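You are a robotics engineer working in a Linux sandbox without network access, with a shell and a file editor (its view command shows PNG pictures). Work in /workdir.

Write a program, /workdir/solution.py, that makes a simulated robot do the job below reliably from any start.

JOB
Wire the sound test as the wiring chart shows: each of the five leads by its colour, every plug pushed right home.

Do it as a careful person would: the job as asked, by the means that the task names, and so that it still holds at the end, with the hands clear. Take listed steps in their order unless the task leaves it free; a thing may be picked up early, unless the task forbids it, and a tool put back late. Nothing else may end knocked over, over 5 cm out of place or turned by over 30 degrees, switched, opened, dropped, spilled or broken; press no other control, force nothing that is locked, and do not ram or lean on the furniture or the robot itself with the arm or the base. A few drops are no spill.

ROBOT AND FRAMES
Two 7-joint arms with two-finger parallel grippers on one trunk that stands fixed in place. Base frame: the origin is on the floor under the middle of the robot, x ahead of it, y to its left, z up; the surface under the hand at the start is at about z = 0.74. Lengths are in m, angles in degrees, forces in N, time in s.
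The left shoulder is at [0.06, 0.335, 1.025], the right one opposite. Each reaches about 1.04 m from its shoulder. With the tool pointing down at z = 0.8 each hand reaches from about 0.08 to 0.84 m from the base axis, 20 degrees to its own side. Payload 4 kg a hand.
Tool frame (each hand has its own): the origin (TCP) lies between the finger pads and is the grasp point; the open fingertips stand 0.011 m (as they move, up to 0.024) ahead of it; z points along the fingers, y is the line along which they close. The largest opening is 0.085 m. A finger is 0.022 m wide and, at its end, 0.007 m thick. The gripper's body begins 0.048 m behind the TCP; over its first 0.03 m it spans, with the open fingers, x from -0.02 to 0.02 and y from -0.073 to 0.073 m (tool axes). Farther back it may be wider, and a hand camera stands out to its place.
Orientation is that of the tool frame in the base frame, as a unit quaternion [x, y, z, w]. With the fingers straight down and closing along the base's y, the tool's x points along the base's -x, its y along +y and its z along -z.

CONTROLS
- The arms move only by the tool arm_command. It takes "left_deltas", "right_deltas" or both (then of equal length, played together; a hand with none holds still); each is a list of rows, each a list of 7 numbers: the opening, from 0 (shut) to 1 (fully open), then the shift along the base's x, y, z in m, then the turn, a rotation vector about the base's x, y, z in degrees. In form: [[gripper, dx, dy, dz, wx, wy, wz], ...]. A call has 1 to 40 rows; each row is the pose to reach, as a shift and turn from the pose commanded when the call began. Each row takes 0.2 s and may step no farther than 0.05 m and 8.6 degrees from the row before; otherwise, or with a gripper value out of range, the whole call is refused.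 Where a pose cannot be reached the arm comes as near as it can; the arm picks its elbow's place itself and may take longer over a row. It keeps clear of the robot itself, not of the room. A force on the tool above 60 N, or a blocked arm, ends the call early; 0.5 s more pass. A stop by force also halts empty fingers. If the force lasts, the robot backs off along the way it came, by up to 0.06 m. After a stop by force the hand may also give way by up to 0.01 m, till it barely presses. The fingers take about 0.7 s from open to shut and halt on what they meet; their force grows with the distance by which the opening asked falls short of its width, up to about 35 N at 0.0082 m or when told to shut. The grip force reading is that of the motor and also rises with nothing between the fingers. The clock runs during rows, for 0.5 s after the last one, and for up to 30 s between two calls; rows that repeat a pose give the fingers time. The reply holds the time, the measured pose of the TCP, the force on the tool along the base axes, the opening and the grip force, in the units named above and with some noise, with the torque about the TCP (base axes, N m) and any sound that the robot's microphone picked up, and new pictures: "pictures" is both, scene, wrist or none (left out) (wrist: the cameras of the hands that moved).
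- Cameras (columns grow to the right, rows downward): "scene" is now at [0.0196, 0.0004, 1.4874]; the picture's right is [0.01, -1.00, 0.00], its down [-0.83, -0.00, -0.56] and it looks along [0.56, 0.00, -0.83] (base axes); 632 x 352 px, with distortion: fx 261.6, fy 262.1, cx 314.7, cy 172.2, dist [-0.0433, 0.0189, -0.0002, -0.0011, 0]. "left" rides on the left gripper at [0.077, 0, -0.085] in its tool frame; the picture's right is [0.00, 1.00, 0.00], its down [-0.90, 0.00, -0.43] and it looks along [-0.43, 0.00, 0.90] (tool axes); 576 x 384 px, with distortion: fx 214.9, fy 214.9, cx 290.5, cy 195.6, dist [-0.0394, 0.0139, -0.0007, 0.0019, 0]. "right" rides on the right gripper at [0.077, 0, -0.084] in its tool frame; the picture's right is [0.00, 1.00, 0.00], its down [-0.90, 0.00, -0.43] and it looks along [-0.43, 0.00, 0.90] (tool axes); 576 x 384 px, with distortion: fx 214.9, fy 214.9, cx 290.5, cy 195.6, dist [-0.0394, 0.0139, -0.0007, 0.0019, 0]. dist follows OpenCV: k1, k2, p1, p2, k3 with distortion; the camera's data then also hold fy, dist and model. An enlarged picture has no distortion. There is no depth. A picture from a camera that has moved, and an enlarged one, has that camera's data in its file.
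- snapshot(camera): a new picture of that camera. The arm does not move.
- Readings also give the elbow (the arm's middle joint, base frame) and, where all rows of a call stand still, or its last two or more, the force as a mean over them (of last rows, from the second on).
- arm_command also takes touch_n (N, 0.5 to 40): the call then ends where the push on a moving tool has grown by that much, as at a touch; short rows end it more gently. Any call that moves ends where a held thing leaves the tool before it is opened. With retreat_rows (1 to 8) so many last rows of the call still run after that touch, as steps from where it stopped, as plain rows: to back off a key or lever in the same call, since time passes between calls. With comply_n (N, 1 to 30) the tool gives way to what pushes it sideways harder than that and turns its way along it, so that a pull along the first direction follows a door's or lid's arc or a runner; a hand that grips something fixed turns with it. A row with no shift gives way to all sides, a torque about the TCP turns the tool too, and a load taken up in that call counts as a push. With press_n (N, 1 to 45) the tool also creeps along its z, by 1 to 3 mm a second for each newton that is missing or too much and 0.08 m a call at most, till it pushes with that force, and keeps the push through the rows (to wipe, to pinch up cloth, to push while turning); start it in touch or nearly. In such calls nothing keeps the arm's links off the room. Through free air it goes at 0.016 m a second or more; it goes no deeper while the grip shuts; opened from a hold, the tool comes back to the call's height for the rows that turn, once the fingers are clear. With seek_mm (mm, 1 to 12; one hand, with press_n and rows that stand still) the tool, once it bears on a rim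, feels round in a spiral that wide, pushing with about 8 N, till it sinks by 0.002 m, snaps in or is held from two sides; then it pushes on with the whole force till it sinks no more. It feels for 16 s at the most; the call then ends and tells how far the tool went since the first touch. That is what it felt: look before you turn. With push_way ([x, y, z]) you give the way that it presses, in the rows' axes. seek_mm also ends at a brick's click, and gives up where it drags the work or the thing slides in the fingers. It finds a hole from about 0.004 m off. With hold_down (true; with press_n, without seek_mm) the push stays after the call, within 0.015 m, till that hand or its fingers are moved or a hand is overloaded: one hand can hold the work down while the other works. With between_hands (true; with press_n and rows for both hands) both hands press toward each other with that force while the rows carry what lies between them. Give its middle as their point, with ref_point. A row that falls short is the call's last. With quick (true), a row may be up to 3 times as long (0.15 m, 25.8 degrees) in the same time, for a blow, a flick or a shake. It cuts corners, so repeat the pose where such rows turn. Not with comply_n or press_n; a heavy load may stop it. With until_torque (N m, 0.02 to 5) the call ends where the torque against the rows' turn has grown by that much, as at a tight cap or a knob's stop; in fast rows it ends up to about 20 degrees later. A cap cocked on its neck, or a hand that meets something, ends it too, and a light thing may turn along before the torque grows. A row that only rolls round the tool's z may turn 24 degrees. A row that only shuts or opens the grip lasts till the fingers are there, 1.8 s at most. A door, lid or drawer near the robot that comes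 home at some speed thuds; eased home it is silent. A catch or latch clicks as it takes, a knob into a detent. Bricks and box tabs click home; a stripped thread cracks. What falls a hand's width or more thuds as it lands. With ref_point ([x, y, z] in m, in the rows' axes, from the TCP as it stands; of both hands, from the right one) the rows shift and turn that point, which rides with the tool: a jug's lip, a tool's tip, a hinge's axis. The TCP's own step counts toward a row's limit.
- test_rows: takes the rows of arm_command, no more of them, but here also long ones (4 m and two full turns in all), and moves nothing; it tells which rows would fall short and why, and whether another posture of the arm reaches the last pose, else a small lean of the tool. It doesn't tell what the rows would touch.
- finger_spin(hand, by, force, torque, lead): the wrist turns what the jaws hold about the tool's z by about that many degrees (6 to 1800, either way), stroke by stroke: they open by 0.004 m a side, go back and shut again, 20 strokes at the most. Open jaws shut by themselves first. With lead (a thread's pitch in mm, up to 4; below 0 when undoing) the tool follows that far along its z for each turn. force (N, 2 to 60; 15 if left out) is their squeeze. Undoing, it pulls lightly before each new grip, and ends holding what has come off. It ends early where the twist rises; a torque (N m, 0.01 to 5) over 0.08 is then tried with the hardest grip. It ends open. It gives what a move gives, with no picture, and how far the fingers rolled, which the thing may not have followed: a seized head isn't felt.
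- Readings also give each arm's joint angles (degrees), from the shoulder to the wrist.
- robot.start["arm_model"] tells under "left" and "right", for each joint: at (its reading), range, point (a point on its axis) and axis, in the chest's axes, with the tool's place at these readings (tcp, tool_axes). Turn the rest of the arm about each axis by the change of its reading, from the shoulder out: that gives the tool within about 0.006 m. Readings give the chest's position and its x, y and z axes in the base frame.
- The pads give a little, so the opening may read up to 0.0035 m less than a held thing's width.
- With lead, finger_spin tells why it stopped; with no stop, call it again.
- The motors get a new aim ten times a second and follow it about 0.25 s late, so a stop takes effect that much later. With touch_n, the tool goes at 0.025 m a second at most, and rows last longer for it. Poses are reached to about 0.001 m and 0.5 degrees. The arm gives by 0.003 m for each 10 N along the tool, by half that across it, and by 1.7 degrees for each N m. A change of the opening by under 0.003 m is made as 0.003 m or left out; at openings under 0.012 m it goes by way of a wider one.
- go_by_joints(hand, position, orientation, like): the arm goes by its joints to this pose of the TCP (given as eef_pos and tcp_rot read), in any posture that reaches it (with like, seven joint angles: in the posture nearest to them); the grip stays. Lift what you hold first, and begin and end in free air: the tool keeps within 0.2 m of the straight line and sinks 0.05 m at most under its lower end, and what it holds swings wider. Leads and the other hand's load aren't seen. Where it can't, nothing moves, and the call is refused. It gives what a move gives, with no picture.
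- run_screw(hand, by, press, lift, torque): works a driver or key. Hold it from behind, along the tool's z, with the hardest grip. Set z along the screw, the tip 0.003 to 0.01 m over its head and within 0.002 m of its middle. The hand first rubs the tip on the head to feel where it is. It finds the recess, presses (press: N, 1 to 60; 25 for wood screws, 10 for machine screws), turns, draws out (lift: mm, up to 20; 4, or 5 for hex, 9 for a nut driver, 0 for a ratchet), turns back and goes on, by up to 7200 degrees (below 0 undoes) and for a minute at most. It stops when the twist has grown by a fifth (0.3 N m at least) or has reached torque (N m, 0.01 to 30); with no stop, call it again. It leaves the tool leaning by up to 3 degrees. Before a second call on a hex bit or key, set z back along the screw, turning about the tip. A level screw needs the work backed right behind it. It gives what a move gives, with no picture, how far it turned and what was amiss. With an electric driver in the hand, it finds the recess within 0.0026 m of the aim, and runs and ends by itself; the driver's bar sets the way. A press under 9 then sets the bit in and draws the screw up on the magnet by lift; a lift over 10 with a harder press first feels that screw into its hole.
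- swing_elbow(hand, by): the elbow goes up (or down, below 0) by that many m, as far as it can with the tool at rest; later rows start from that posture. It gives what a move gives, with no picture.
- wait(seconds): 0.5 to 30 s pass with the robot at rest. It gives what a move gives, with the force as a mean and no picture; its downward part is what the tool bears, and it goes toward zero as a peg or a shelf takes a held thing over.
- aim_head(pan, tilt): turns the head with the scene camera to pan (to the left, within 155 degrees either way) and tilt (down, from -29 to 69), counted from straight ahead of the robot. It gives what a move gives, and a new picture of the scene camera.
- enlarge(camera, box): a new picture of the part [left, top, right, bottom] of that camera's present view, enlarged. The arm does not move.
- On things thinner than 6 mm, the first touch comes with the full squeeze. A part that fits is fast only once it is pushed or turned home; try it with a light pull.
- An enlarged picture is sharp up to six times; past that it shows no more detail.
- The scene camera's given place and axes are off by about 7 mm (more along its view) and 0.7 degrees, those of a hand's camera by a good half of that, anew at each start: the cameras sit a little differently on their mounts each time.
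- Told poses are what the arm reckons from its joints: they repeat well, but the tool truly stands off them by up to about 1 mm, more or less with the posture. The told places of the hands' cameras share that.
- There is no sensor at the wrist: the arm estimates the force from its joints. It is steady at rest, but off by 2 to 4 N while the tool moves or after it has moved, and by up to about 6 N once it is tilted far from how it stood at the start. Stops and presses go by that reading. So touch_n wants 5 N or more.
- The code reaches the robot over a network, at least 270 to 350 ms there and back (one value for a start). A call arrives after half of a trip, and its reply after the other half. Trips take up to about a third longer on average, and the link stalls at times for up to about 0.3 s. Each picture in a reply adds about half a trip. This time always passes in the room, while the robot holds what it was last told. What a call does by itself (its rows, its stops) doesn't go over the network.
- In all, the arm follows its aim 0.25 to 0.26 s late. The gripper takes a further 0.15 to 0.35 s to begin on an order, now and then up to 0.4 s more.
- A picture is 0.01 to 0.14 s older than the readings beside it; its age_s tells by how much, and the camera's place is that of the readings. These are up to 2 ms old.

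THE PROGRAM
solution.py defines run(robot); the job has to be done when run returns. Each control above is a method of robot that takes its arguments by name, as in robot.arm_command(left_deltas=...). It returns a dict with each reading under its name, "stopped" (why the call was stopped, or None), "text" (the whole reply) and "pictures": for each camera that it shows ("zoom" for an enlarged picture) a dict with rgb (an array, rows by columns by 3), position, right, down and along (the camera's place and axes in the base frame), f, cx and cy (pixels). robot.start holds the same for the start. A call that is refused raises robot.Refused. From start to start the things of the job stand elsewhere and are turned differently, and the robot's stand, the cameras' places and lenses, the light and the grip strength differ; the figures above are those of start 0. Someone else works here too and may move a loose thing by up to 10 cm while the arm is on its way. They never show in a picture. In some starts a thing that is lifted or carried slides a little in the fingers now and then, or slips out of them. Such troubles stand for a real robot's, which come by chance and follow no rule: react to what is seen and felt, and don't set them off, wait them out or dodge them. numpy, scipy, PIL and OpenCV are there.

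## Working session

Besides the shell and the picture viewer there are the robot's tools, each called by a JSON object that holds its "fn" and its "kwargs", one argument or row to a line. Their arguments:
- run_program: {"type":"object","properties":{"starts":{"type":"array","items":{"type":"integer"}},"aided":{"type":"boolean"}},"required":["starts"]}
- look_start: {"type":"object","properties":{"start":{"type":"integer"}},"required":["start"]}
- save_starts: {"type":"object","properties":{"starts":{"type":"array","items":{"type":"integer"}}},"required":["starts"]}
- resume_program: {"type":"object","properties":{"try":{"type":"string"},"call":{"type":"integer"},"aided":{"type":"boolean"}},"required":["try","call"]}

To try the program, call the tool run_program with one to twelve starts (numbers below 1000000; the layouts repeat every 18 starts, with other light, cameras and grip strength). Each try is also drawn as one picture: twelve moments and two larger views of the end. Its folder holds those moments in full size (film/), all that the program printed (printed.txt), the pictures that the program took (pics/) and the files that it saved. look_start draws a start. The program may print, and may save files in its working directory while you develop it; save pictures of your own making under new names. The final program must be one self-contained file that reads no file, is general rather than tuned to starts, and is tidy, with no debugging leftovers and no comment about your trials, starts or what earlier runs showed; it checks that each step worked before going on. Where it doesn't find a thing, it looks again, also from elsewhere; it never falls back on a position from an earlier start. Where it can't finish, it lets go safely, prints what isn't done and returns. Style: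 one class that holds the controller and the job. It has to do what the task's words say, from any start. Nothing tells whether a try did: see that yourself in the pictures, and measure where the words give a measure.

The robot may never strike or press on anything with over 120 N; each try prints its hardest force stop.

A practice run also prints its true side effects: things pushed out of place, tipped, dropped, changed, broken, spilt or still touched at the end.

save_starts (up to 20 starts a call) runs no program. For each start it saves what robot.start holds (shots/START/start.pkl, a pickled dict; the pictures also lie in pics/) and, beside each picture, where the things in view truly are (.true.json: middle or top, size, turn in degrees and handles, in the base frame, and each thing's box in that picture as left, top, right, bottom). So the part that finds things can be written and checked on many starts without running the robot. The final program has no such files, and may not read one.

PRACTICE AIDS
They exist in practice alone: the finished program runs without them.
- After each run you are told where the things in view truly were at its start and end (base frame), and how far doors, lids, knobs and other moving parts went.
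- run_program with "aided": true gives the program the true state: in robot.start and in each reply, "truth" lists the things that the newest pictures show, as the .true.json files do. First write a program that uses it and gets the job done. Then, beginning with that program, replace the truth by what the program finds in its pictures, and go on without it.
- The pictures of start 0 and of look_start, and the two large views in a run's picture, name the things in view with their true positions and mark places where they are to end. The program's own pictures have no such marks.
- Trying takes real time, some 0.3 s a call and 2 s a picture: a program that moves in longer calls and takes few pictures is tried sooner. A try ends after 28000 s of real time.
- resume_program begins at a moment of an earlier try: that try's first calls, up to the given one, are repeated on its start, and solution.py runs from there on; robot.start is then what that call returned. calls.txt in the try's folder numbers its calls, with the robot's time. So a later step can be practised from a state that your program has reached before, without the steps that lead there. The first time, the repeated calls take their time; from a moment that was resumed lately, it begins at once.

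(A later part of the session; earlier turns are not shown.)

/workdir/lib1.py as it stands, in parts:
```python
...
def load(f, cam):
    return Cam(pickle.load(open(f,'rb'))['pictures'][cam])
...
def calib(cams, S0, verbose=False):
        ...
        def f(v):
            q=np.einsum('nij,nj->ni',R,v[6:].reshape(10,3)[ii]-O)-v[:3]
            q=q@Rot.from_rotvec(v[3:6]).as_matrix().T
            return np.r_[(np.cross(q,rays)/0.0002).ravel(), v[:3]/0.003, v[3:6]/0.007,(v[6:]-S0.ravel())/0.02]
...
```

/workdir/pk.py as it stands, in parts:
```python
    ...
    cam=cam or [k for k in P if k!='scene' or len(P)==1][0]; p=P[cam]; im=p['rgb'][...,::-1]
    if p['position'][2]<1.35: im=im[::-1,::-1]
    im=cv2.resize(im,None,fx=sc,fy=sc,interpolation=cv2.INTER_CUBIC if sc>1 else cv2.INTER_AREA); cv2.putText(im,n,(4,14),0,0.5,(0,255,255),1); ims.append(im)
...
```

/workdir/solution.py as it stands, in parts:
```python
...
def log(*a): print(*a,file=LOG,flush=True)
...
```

View /workdir/tmp/a.png

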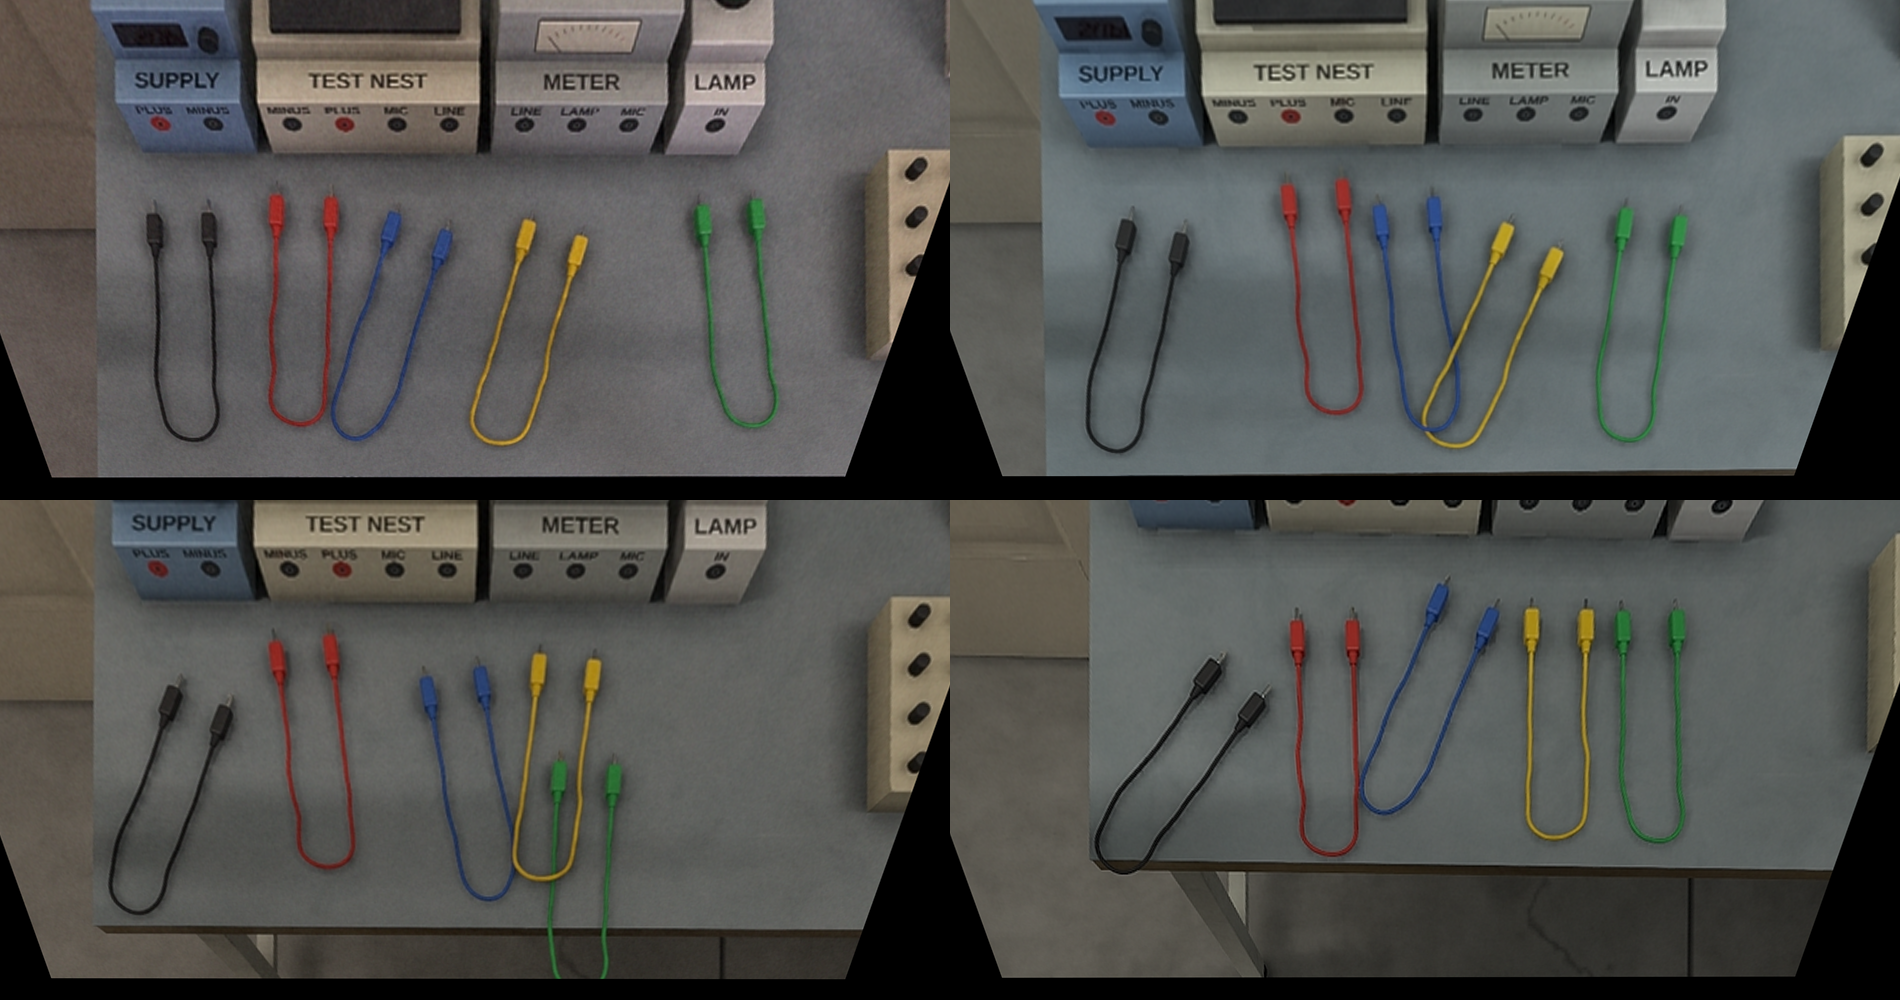

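```bash
cd /workdir; mkdir -p src; cat > src/a_head.py <<'EOF'
"""Wire the sound test: read the chart, then seat each plug in its socket."""
import itertools
from types import SimpleNamespace

import cv2
import numpy as np
from scipy.ndimage import gaussian_filter1d, map_coordinates
from scipy.optimize import least_squares
from scipy.spatial.transform import Rotation

UP = np.array([0.0, 0.0, 1.0])
HANDS = ("left", "right")
SIDE = {"left": 1, "right": -1}

# The bench and the instruments (m).
BENCH = 0.74
SOCKET_HEIGHT = 0.04
SOCKET_RADIUS = 0.009
SOCKET_ROW = 0.2422 - np.cumsum([0, 0.05, 0.075, 0.05, 0.05, 0.05, 0.072, 0.05, 0.05, 0.083])

# A plug: half its body's length and width, its boot and its pin (m).
HALF_LENGTH = 0.015
HALF_WIDTH = 0.0068
CORNER = 0.002
BOOT_LENGTH = 0.010
BOOT_RADII = (0.0045, 0.0028)
CORD_RADIUS = 0.002
PIN = {"red": 0.016, "black": 0.016, "yellow": 0.014, "blue": 0.014, "green": 0.014}

# The leads' colours as (log red/green, log blue/green) against a grey ground.
CHROMA = {"red": (1.15, -0.1), "yellow": (0.24, -1.35), "green": (-0.85, -0.6), "blue": (-0.42, 0.5)}
COLOURS = tuple(PIN)

# The gripper: how far its shut fingertips reach past the TCP, half a finger's width and its thickness (m).
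FINGERTIP = 0.024
FINGER_HALF = 0.011
FINGER_THICK = 0.0073
FULL_OPENING = 0.085
CAMERA_IN_TOOL = np.array([0.077, 0.0, -0.085])


# ---------------------------------------------------------------- geometry

def turn(axes, *degrees):
    return Rotation.from_euler(axes, degrees if len(degrees) > 1 else degrees[0], degrees=True).as_matrix()


def heading(yaw):
    return np.array([np.cos(np.radians(yaw)), np.sin(np.radians(yaw)), 0.0])


def yaw_of(vector):
    return float(np.degrees(np.arctan2(vector[1], vector[0])))


def wrap(degrees):
    return (degrees + 180) % 360 - 180


def unit(vectors):
    return vectors / np.linalg.norm(vectors, axis=-1, keepdims=True)


def tool_axes(yaw, pitch):
    """The tool pointing down and leaning by pitch toward the heading yaw, its camera behind it."""
    return turn("ZY", yaw, -pitch) @ np.diag([-1.0, 1.0, -1.0])


# ---------------------------------------------------------------- cameras

def make_view(picture):
    u, _, vt = np.linalg.svd(np.array([picture["right"], picture["down"], picture["along"]], float))
    return SimpleNamespace(
        rgb=np.asarray(picture["rgb"]), origin=np.array(picture["position"], float), axes=u @ vt,
        focal=np.array([picture["f"], picture.get("fy", picture["f"])], float),
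        centre=np.array([picture["cx"], picture["cy"]], float),
        dist=np.array(picture.get("dist", np.zeros(5)), float))


def remounted(view, mount):
    """The view with its camera shifted by mount[:3] and turned by mount[3:], both in its own axes."""
    return SimpleNamespace(**{**vars(view), "origin": view.origin + view.axes.T @ mount[:3],
                              "axes": Rotation.from_rotvec(mount[3:]).as_matrix() @ view.axes})


def project(view, points):
    q = (np.asarray(points, float) - view.origin) @ view.axes.T
    depth = np.maximum(q[..., 2], 1e-3)
    x, y = np.clip(q[..., 0] / depth, -2.5, 2.5), np.clip(q[..., 1] / depth, -2.5, 2.5)
    k1, k2, p1, p2, k3 = view.dist
    r2 = x * x + y * y
    k = 1 + r2 * (k1 + r2 * (k2 + r2 * k3))
    u = x * k + 2 * p1 * x * y + p2 * (r2 + 2 * x * x)
    v = y * k + p1 * (r2 + 2 * y * y) + 2 * p2 * x * y
    return np.stack([u, v], -1) * view.focal + view.centre


def in_picture(view, points):
    uv = project(view, points)
    return ((uv >= 0) & (uv <= np.array(view.rgb.shape[1::-1]) - 1)).all(-1)


def sample(view, image, points, outside=0.0):
    """The values of a one-channel image of this view where the points appear."""
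    uv = project(view, points)
    return map_coordinates(image, [uv[..., 1], uv[..., 0]], order=1, cval=outside, output=np.float32)


def grid(origin, first, second, first_steps, second_steps):
    return origin + np.multiply.outer(first_steps, first)[:, None] + np.multiply.outer(second_steps, second)[None]


# ---------------------------------------------------------------- colours

def add_colour_maps(view, ground, near):
    """Give the view a map from 0 to 1 for each colour, judged against the grey at the points ground."""
    logs = np.log(cv2.GaussianBlur(view.rgb.astype(np.float32), (0, 0), 0.7) + 6)
    ground = ground[in_picture(view, ground)]
    greys = np.stack([sample(view, logs[..., k], ground) for k in range(3)], -1) if len(ground) else logs.reshape(-1, 3)
    brightness = greys.mean(1)
    logs -= np.median(greys[brightness >= np.percentile(brightness, 35)], 0)
    a, b = logs[..., 0] - logs[..., 1], logs[..., 2] - logs[..., 1]
    view.maps = {}
    for colour, (ca, cb) in CHROMA.items():
        along, across = (a * ca + b * cb) / (ca * ca + cb * cb), np.abs(a * cb - b * ca) / (ca * ca + cb * cb)
        view.maps[colour] = np.clip((along - np.clip(2 * across - 0.6 * along, 0, None) - 0.15) / 0.6, 0, 1)
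    size = int(0.028 * view.focal[0] / np.linalg.norm(near - view.origin)) | 1
    light = logs.max(2)
    ground_light = cv2.morphologyEx(np.minimum(light, 0.1), cv2.MORPH_CLOSE, np.ones((size, size), np.uint8))
    dark = np.clip((ground_light - light - 0.25) / 0.55, 0, 1)
    view.maps["black"] = dark * np.clip((0.45 - np.hypot(a, b)) / 0.2, 0, 1)
    view.light = light
    return view


# ---------------------------------------------------------------- sockets and chart

def row_points(x, y, yaw):
    return np.array([x, y, BENCH + SOCKET_HEIGHT]) + np.outer(SOCKET_ROW, heading(yaw + 90))


def find_socket_row(view):
    """Search for the ten dark discs; gives (x, y, yaw) of their row, or None."""
    step = 0.002
    xs, ys = np.arange(0.38, 0.9, step), np.arange(-0.64, 0.64, step)
    points = grid(UP * (BENCH + SOCKET_HEIGHT), heading(0), heading(90), xs, ys)
    green = cv2.GaussianBlur(np.log(view.rgb[..., 1].astype(np.float32) + 8), (0, 0), 0.6)
    inner = np.mean([sample(view, green, points + [0, 0.005 * np.cos(a), 0.005 * np.sin(a)], 9.0)
                     for a in np.arange(6) * np.pi / 3], 0)
    outer = np.min([sample(view, green, points + [0, 0.015 * np.cos(a), -0.017 * np.sin(a)])
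                    for a in np.arange(5) * np.pi / 4], 0)
    contrast = np.clip(outer - inner, -0.2, 0.5)
    best, row = 0.27, None
    for yaw in np.arange(-25, 25.1, 0.5):
        shifts = np.outer(SOCKET_ROW, heading(yaw + 90)) / step
        score = np.mean([cv2.warpAffine(contrast, np.float32([[1, 0, -dy], [0, 1, -dx]]), contrast.shape[::-1],
                                        borderValue=-0.2) for dx, dy, _ in shifts], 0)
        i, j = np.unravel_index(score.argmax(), score.shape)
        if score[i, j] > best:
            best, row = score[i, j], (xs[i], ys[j], yaw)
    return row


def find_disc(view, guess, left, search):
    """The middle of the socket disc near guess, as a point in the upright plane through guess, or None."""
    if not in_picture(view, grid(guess, left, UP, [-0.012, 0.012], [-0.012, 0.012])).all():
        return None
    step = 0.0004
    half, reach = int((search + 0.015) / step), int(0.0125 / step)
    steps = np.arange(-half, half + 1) * step
    patch = sample(view, view.rgb[..., 1], grid(guess, UP, left, steps, steps))
    radius = np.hypot(*np.mgrid[-reach:reach + 1, -reach:reach + 1]) * step
    match = cv2.matchTemplate(np.log(patch + 8), np.float32(radius > SOCKET_RADIUS), cv2.TM_CCOEFF_NORMED,
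                              mask=np.float32((radius > 0.004) & (radius < 0.0125)))
    _, likeness, _, corner = cv2.minMaxLoc(np.nan_to_num(match, posinf=0, neginf=0))
    middle = np.array(corner, float) + reach
    angles = np.arange(60) * np.pi / 30
    spokes = np.c_[np.cos(angles), np.sin(angles)]
    radii = np.arange(SOCKET_RADIUS - 0.0028, SOCKET_RADIUS + 0.0029, 0.0001) / step
    design = np.c_[np.ones(60), spokes]
    for _ in range(2):
        at = middle + spokes[:, None] * radii[:, None]
        slope = gaussian_filter1d(map_coordinates(patch, [at[..., 1], at[..., 0]], order=1, mode="nearest"),
                                  4, axis=1, order=1, mode="nearest")
        peak = np.clip(slope - 0.5 * slope.max(1, keepdims=True), 0, None) ** 2
        edge = (peak * radii).sum(1) / (peak.sum(1) + 1e-9)
        weight = np.ones(60)
        for _ in range(8):
            circle = np.linalg.lstsq(design * weight[:, None], edge * weight, rcond=None)[0]
            miss = (edge - design @ circle) * step
            weight = 1 / (1 + (miss / 0.0003) ** 2)
        middle += circle[1:]
    if likeness < 0.75 or (np.abs(miss) < 0.0005).mean() < 0.7:
        return None
    return guess + (middle - half) @ np.array([left, UP]) * step


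def fit_mount(views, row, row_known=False):
    """Fit how a camera sits on its mount, and the sockets' places, to the discs in its views.

    Gives the mount, the sockets, how often each was seen and the mean miss (m); or None.
    """
    mount, sockets, left = np.zeros(6), row_points(*row), heading(row[2] + 90)
    origins, axes = np.array([v.origin for v in views]), np.array([v.axes for v in views])
    unknowns = np.zeros(40)
    row_spread = np.array([0.0003, 0.0003, 0.0003, 0.05] if row_known else [0.03, 0.03, 0.005, 3.0])
    spread = np.r_[[0.006] * 3, [0.009] * 3, row_spread, [0.0002 if row_known else 0.001] * 30]

    def places(values):
        shifted = row_points(row[0] + values[6], row[1] + values[7], row[2] + values[9])
        return shifted + UP * values[8] + values[10:].reshape(10, 3)

    for search in (0.02, 0.008, 0.003):
        seen = []
        for k, view in enumerate(remounted(v, mount) for v in views):
            for i, socket in enumerate(sockets):
                if row_known or np.linalg.norm(socket - view.origin) < 0.34:
                    disc = find_disc(view, socket, left, search)
                    if disc is not None:
                        seen.append((k, i, view.axes @ unit(disc - view.origin)))
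        if len(seen) < 6:
            return None
        ks, which, rays = (np.array(column) for column in zip(*seen))

        def misses(values):
            q = np.einsum("nij,nj->ni", axes[ks], places(values)[which] - origins[ks]) - values[:3]
            return np.cross(Rotation.from_rotvec(values[3:6]).apply(q), rays)

        def costs(scaled):
            miss = misses(scaled * spread) / 0.0003
            return np.r_[(miss / (1 + (miss ** 2).sum(1, keepdims=True)) ** 0.25).ravel(), scaled]

        unknowns = least_squares(costs, unknowns / spread).x * spread
        mount, sockets = unknowns[:6], places(unknowns)
    return mount, sockets, np.bincount(which, minlength=10), np.linalg.norm(misses(unknowns), axis=1).mean()


def read_chart(view):
    """The colours of the chart's ten dots from left to right, or None."""
    logs = np.log(cv2.GaussianBlur(view.rgb.astype(np.float32), (0, 0), 0.8) + 6)
    paper = logs.reshape(-1, 3)[logs.min(2).ravel() >= np.percentile(logs.min(2), 85)]
    logs -= np.median(paper, 0)
    scale = view.focal[0] / 1000
    ink = cv2.morphologyEx(logs.min(2), cv2.MORPH_BLACKHAT, np.ones((int(25 * scale) | 1,) * 2, np.uint8))
    disc = cv2.getStructuringElement(cv2.MORPH_ELLIPSE, (int(9 * scale) | 1,) * 2)
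    _, _, stats, middles = cv2.connectedComponentsWithStats(cv2.morphologyEx(np.uint8(ink > 0.4), cv2.MORPH_OPEN, disc))
    dots = middles[1:][stats[1:, 2:4].max(1) < 26 * scale]
    dots = dots[np.argsort(dots[:, 0])]
    for first, last in itertools.combinations(range(len(dots)), 2):
        span = dots[last] - dots[first]
        between = dots[first:last + 1]
        line = between[np.abs((between - dots[first]) @ unit(np.array([-span[1], span[0]]))) < 4 * scale]
        if len(line) != 10 or np.diff(line[:, 0]).max() > 3 * np.diff(line[:, 0]).min():
            continue
        chart = []
        for u, v in line.round().astype(int):
            red, green, blue = logs[v - 1:v + 2, u - 1:u + 2].mean((0, 1))
            chroma = np.array([red - green, blue - green])
            if np.linalg.norm(chroma) < 0.3:
                chart.append("black")
            else:
                chart.append(max(CHROMA, key=lambda colour: unit(np.array(CHROMA[colour])) @ chroma))
        if all(chart.count(colour) == 2 for colour in COLOURS):
            return chart
    return None


# ---------------------------------------------------------------- plugs

def plug_outline(eye):
    """Points on a plug's outline seen from eye and their outward normals, in the plug's own axes.

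    Also gives the part that each belongs to: 0 the body, 1 the boot, 2 the cord.
    """
    look = unit(-eye)
    first = unit(np.cross(look, [1.0, 0.01, 0.0]))
    angles = np.linspace(0, 2 * np.pi, 144, endpoint=False)
    rays = np.outer(np.cos(angles), first) + np.outer(np.sin(angles), np.cross(look, first))
    core = np.array([HALF_LENGTH, HALF_WIDTH, HALF_WIDTH]) - CORNER
    corners = np.array(list(itertools.product((-1, 1), repeat=3))) * core
    balls = (corners[:, None] + CORNER * rays).reshape(-1, 3)
    plane = np.array([first, np.cross(look, first)])

    def flat(points):
        return (points - eye) @ plane.T / ((points - eye) @ look)[:, None]

    hull = balls[cv2.convexHull(np.float32(flat(balls) * 1000), returnPoints=False)[:, 0]]
    hull = np.vstack([hull, hull[:1]])
    run = np.r_[0, np.cumsum(np.linalg.norm(np.diff(hull, axis=0), axis=1))]
    at = np.linspace(0, run[-1], 60, endpoint=False)
    body, ahead, behind = (np.stack([np.interp((at + d) % run[-1], run, hull[:, k]) for k in range(3)], 1)
                           for d in (0, 0.0004, -0.0004))
    normals = unit(np.cross(ahead - behind, body - eye))
    normals *= np.sign((normals * body).sum(1, keepdims=True))
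    back = np.linspace(0.001, BOOT_LENGTH + 0.005, 11)
    radii = np.where(back < BOOT_LENGTH, np.interp(back, [0, BOOT_LENGTH], BOOT_RADII), CORD_RADIUS)
    spine = np.outer(-HALF_LENGTH - back, [1, 0, 0])
    tail = np.vstack([spine + np.outer(radii, first), spine - np.outer(radii, first)])
    beside_body = np.array([cv2.pointPolygonTest(np.float32(flat(hull) * 1000), tuple(map(float, p)), False) < 0
                            for p in flat(tail) * 1000])
    beside_boot = (body[:, 0] > -HALF_LENGTH + CORNER + 1e-4) | (np.abs(body @ first) > BOOT_RADII[0] + 0.0006)
    keep = np.r_[beside_boot, beside_body]
    part = np.r_[np.zeros(len(body), int), np.tile(1 + (back >= BOOT_LENGTH), 2)]
    return (np.vstack([body, tail])[keep], np.vstack([normals, np.repeat([first, -first], len(back), 0)])[keep],
            part[keep])


def search_plugs(view, colour, points, allowed, count):
    """Search a level grid of points for lying plugs; gives up to count of (likeness, middle, yaw), best first."""
    image = view.maps[colour]
    step = np.linalg.norm(points[0, 1] - points[0, 0])
    thick = cv2.blur(sample(view, image, points), (int(0.01 / step) | 1,) * 2) * allowed
    found = []
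    for _ in range(count + 6):
        i, j = np.unravel_index(thick.argmax(), thick.shape)
        if thick[i, j] < 0.4:
            break
        near = np.linalg.norm(points - points[i, j], axis=2) < 0.014
        middles, best = points[near], (0.0,)
        for yaw in range(-180, 180, 8):
            axes = turn("z", yaw)
            rim, normals, part = plug_outline(axes.T @ (view.origin - points[i, j]))
            inner = np.where(part[:, None] == 0, rim - 0.002 * normals, rim * [1, 0, 0])
            contrast = (sample(view, image, middles[:, None] + inner @ axes.T)
                        - sample(view, image, middles[:, None] + (rim + 0.003 * normals) @ axes.T))
            likeness = 0.7 * contrast[:, part == 0].mean(1) + 0.3 * contrast[:, part > 0].mean(1)
            if likeness.max() > best[0]:
                best = (float(likeness.max()), middles[likeness.argmax()], float(yaw))
        thick[near] = 0
        if best[0] > 0.35:
            local = (points - best[1]) @ turn("z", best[2])
            thick[(np.abs(local[..., 0] + 0.003) < 0.024) & (np.abs(local[..., 1]) < 0.009)] = 0
            found.append(best)
    kept = []
    for plug in sorted(found, key=lambda p: -p[0]):
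        if all(np.linalg.norm(plug[1] - other[1]) > 0.013 for other in kept):
            kept.append(plug)
    return kept[:count]


def fit_plug(views, colour, middle, axes, spread, visible=None):
    """Fit a plug's outline to the views. spread is how far it may shift along and turn about its axes (m, degrees).

    Gives its middle, its axes and the share of the outline that matches.
    """
    spread = np.array(spread, float)
    scaled = np.zeros(6)

    def pose(values):
        change = values * spread
        return middle + axes @ change[:3], axes @ Rotation.from_rotvec(change[3:], degrees=True).as_matrix()

    for reach in (0.005, 0.003, 0.002, 0.0012, 0.0012):
        now, frame = pose(scaled)
        edges = []
        for view in views:
            rim, normals, _ = plug_outline(frame.T @ (view.origin - now))
            if visible is not None:
                keep = visible(view, now + rim @ frame.T, normals @ frame.T)
                rim, normals = rim[keep], normals[keep]
            points, outward = now + rim @ frame.T, normals @ frame.T
            offsets = np.arange(-reach - 0.0008, reach + 0.00081, 0.0001)
            across = points[:, None] + offsets[:, None] * outward[:, None]
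            profile = sample(view, view.maps[colour], across)
            if colour == "black":
                profile = np.clip(profile.max(1, keepdims=True) * 1.5, 0, 1) * -np.exp(sample(view, view.light, across)) * 1.5
            drop = -gaussian_filter1d(profile, 3, axis=1, order=1, mode="nearest")[:, 8:-8]
            offsets = offsets[8:-8]
            top = (drop * np.exp(-0.5 * (offsets / reach) ** 2)).argmax(1)
            strength = drop[np.arange(len(top)), top]
            peak = np.clip(drop - 0.5 * strength[:, None], 0, None) * (np.abs(offsets - offsets[top, None]) < 0.0008)
            offset = (peak * offsets).sum(1) / (peak.sum(1) + 1e-9)
            edges.append((rim, points + offset[:, None] * outward, outward, np.clip(strength / 0.025, 0, 1)))
        rim, targets, outward, weight = (np.concatenate(column) for column in zip(*edges))

        def misses(values):
            at, frame = pose(values)
            return ((at + rim @ frame.T - targets) * outward).sum(1)

        def costs(values):
            miss = misses(values) / (reach / 5)
            return np.r_[weight * np.sign(miss) * np.sqrt(np.log1p(miss ** 2)), values]

        scaled = least_squares(costs, scaled, max_nfev=30).x
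    return (*pose(scaled), float(((np.abs(misses(scaled)) < 0.0006) * weight).mean()))
EOF
cat > t_per.py <<'EOF'
exec(open('src/a_head.py').read())
import pickle,glob,json,time,sys
np.set_printoptions(precision=1,suppress=True,linewidth=200)
def L(f,c): return make_view(pickle.load(open(f,'rb'))['pictures'][c])
def truth(s):
    out=[]
    for t in json.load(open(f'shots/{s}/pics/000_scene.true.json'))['things']:
        if 'plug' in t['name']:
            c=t['name'].split()[0]; y=t['yaw']+90; out.append((c,np.array(t['centre'])-heading(y)*(PIN[c]-.01)/2,y))
    return out
if __name__=='__main__':
  for s in range(18):
    d=glob.glob(f'runs/00[34]_start{s}')[0]; t0=time.time()
    v=L(d+'/instr.pkl','zoom'); row=find_socket_row(L(d+'/full.pkl','scene'))
    ch=read_chart(v)
    tr=np.array([round((row[0]-.022)/.05)*.05+.022, round((row[1]-.029)/.05)*.05+.029,0])
    v=L(d+'/table.pkl','zoom')
    v0=L(d+'/instr.pkl','zoom'); r0=find_socket_row(v0); sh=np.r_[tr[:2]-r0[:2],0]
    fm=fit_mount([SimpleNamespace(**{**vars(v0),'origin':v0.origin+sh})],tr,True)
    v.origin=v.origin+sh
    if fm is not None: v=remounted(v,fm[0])
    pts=grid(np.array([tr[0],tr[1],0.7468]),-heading(0),heading(90),np.arange(.015,.3,.002),np.arange(-.42,.32,.002))
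    add_colour_maps(v,pts[::4,::4].reshape(-1,3),pts[50,200])
    e=[];lk=[];extra=[]
    for c in COLOURS:
        f=search_plugs(v,c,pts,1,4)
        extra+=[(c,round(p[0],2)) for p in f[2:]]
        for l,m,y in f[:2]:
            b=min([t for t in truth(s) if t[0]==c],key=lambda t:np.linalg.norm(t[1]-m)); e.append([*(m-b[1])[:2]*1000,wrap(y-b[2])]); lk.append(l)
    e=np.array(e)
    print(s,np.round(row,3).tolist(),''.join(c[:3]+' ' for c in ch) if ch else None,fm and (fm[2].sum(),round(fm[3]*1000,2)),len(e),np.abs(e).max(0),round(min(lk),2),extra,round(time.time()-t0,1))
EOF
python3 t_per.py | sed 's/np.int64//;s/np.float64//;s/red bla bla red yel blu blu gre yel gre/OK/'
```

```text
0 [0.632, 0.018, 0.0] OK  ((10), (0.08)) 10 [2.3 1.3 3. ] 0.79 [('red', 0.53), ('red', 0.5), ('black', 0.48), ('black', 0.48), ('yellow', 0.47), ('yellow', 0.44), ('blue', 0.55), ('blue', 0.53), ('green', 0.45), ('green', 0.43)] 4.9
1 [0.624, -0.002, 0.0] OK  ((10), (0.12)) 10 [4.  1.4 5. ] 0.78 [('red', 0.52), ('red', 0.51), ('black', 0.51), ('black', 0.49), ('yellow', 0.46), ('yellow', 0.45), ('blue', 0.54), ('blue', 0.53), ('green', 0.56), ('green', 0.51)] 5.1
2 [0.564, 0.072, 0.0] OK  ((10), (0.05)) 10 [4.  2.3 4. ] 0.74 [('red', 0.51), ('red', 0.5), ('black', 0.47), ('black', 0.47), ('yellow', 0.49), ('yellow', 0.48), ('blue', 0.58), ('blue', 0.54), ('green', 0.58), ('green', 0.54)] 5.6
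3 [0.51, -0.02, 0.0] OK  ((10), (0.05)) 10 [2.5 2.5 5. ] 0.77 [('red', 0.59), ('red', 0.59), ('black', 0.54), ('black', 0.54), ('yellow', 0.5), ('yellow', 0.48), ('blue', 0.59), ('blue', 0.58), ('green', 0.48), ('green', 0.47)] 5.4
4 [0.572, 0.036, 0.0] OK  ((10), (0.09)) 10 [4.  1.9 5. ] 0.77 [('red', 0.52), ('red', 0.52), ('black', 0.52), ('black', 0.51), ('yellow', 0.5), ('yellow', 0.5), ('blue', 0.6), ('blue', 0.55), ('green', 0.53), ('green', 0.5)] 5.2
5 [0.63, 0.074, -1.0] OK  ((10), (0.08)) 10 [3.1 2.5 3. ] 0.8 [('red', 0.54), ('red', 0.53), ('black', 0.58), ('black', 0.54), ('yellow', 0.46), ('yellow', 0.44), ('blue', 0.56), ('blue', 0.56), ('green', 0.61), ('green', 0.6)] 5.3
6 [0.58, 0.038, 0.0] OK  ((10), (0.06)) 10 [3.1 3.2 4. ] 0.79 [('red', 0.58), ('red', 0.58), ('black', 0.48), ('black', 0.45), ('yellow', 0.5), ('yellow', 0.47), ('blue', 0.56), ('blue', 0.55), ('green', 0.52), ('green', 0.51)] 5.3
7 [0.576, 0.026, 1.5] OK  ((10), (0.04)) 10 [1.1 2.4 4. ] 0.78 [('red', 0.59), ('red', 0.5), ('black', 0.47), ('black', 0.47), ('yellow', 0.45), ('yellow', 0.45), ('blue', 0.54), ('blue', 0.51), ('green', 0.54), ('green', 0.52)] 5.2
8 [0.628, 0.026, 0.5] OK  ((10), (0.07)) 10 [3.  1.8 5. ] 0.79 [('red', 0.56), ('red', 0.53), ('black', 0.55), ('black', 0.54), ('yellow', 0.53), ('yellow', 0.49), ('blue', 0.54), ('blue', 0.5), ('green', 0.5), ('green', 0.49)] 5.3
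9 [0.624, 0.038, -0.5] OK  ((10), (0.03)) 10 [3.2 1.9 5. ] 0.79 [('red', 0.51), ('red', 0.5), ('black', 0.48), ('black', 0.48), ('yellow', 0.5), ('yellow', 0.47), ('blue', 0.56), ('blue', 0.54), ('green', 0.58), ('green', 0.57)] 5.2
10 [0.69, -0.014, -1.5] OK  ((10), (0.11)) 10 [2.6 1.2 4. ] 0.81 [('red', 0.59), ('red', 0.57), ('black', 0.5), ('black', 0.5), ('yellow', 0.48), ('yellow', 0.47), ('blue', 0.58), ('blue', 0.53), ('green', 0.54), ('green', 0.51)] 4.9
11 [0.674, 0.076, 0.5] OK  ((10), (0.05)) 10 [2.1 3.  4. ] 0.81 [('red', 0.51), ('red', 0.5), ('black', 0.62), ('black', 0.61), ('yellow', 0.52), ('yellow', 0.48), ('blue', 0.55), ('blue', 0.51), ('green', 0.62), ('green', 0.57)] 5.1
12 [0.572, 0.024, -0.5] OK  ((10), (0.04)) 10 [4.1 2.4 4. ] 0.78 [('red', 0.55), ('red', 0.54), ('black', 0.58), ('black', 0.54), ('yellow', 0.52), ('yellow', 0.5), ('blue', 0.58), ('blue', 0.55), ('green', 0.57), ('green', 0.53)] 4.8
13 [0.572, 0.036, 1.0] OK  ((10), (0.08)) 10 [4.1 2.2 3. ] 0.79 [('red', 0.59), ('red', 0.58), ('black', 0.5), ('black', 0.48), ('yellow', 0.48), ('blue', 0.56), ('blue', 0.54), ('green', 0.58), ('green', 0.56)] 4.6
14 [0.578, 0.026, 0.0] OK  ((10), (0.03)) 10 [3.1 2.4 4. ] 0.81 [('red', 0.51), ('red', 0.5), ('black', 0.55), ('black', 0.54), ('yellow', 0.52), ('yellow', 0.51), ('blue', 0.61), ('blue', 0.6), ('green', 0.5), ('green', 0.5)] 5.2
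15 [0.676, 0.024, 0.5] OK  ((10), (0.07)) 10 [3.  1.9 2. ] 0.75 [('red', 0.53), ('red', 0.51), ('black', 0.53), ('black', 0.49), ('yellow', 0.44), ('yellow', 0.42), ('blue', 0.55), ('blue', 0.51), ('green', 0.53), ('green', 0.49)] 4.0
16 [0.572, 0.032, -0.5] OK  ((10), (0.05)) 10 [3.  3.3 4. ] 0.78 [('red', 0.55), ('red', 0.53), ('black', 0.46), ('black', 0.44), ('yellow', 0.51), ('yellow', 0.47), ('blue', 0.53), ('blue', 0.52), ('green', 0.56), ('green', 0.56)] 4.5
17 [0.57, -0.068, 1.5] OK  ((10), (0.05)) 10 [2.1 2.6 3. ] 0.84 [('red', 0.55), ('red', 0.54), ('black', 0.56), ('black', 0.53), ('yellow', 0.54), ('yellow', 0.48), ('blue', 0.62), ('blue', 0.59), ('green', 0.51), ('green', 0.51)] 4.8
```

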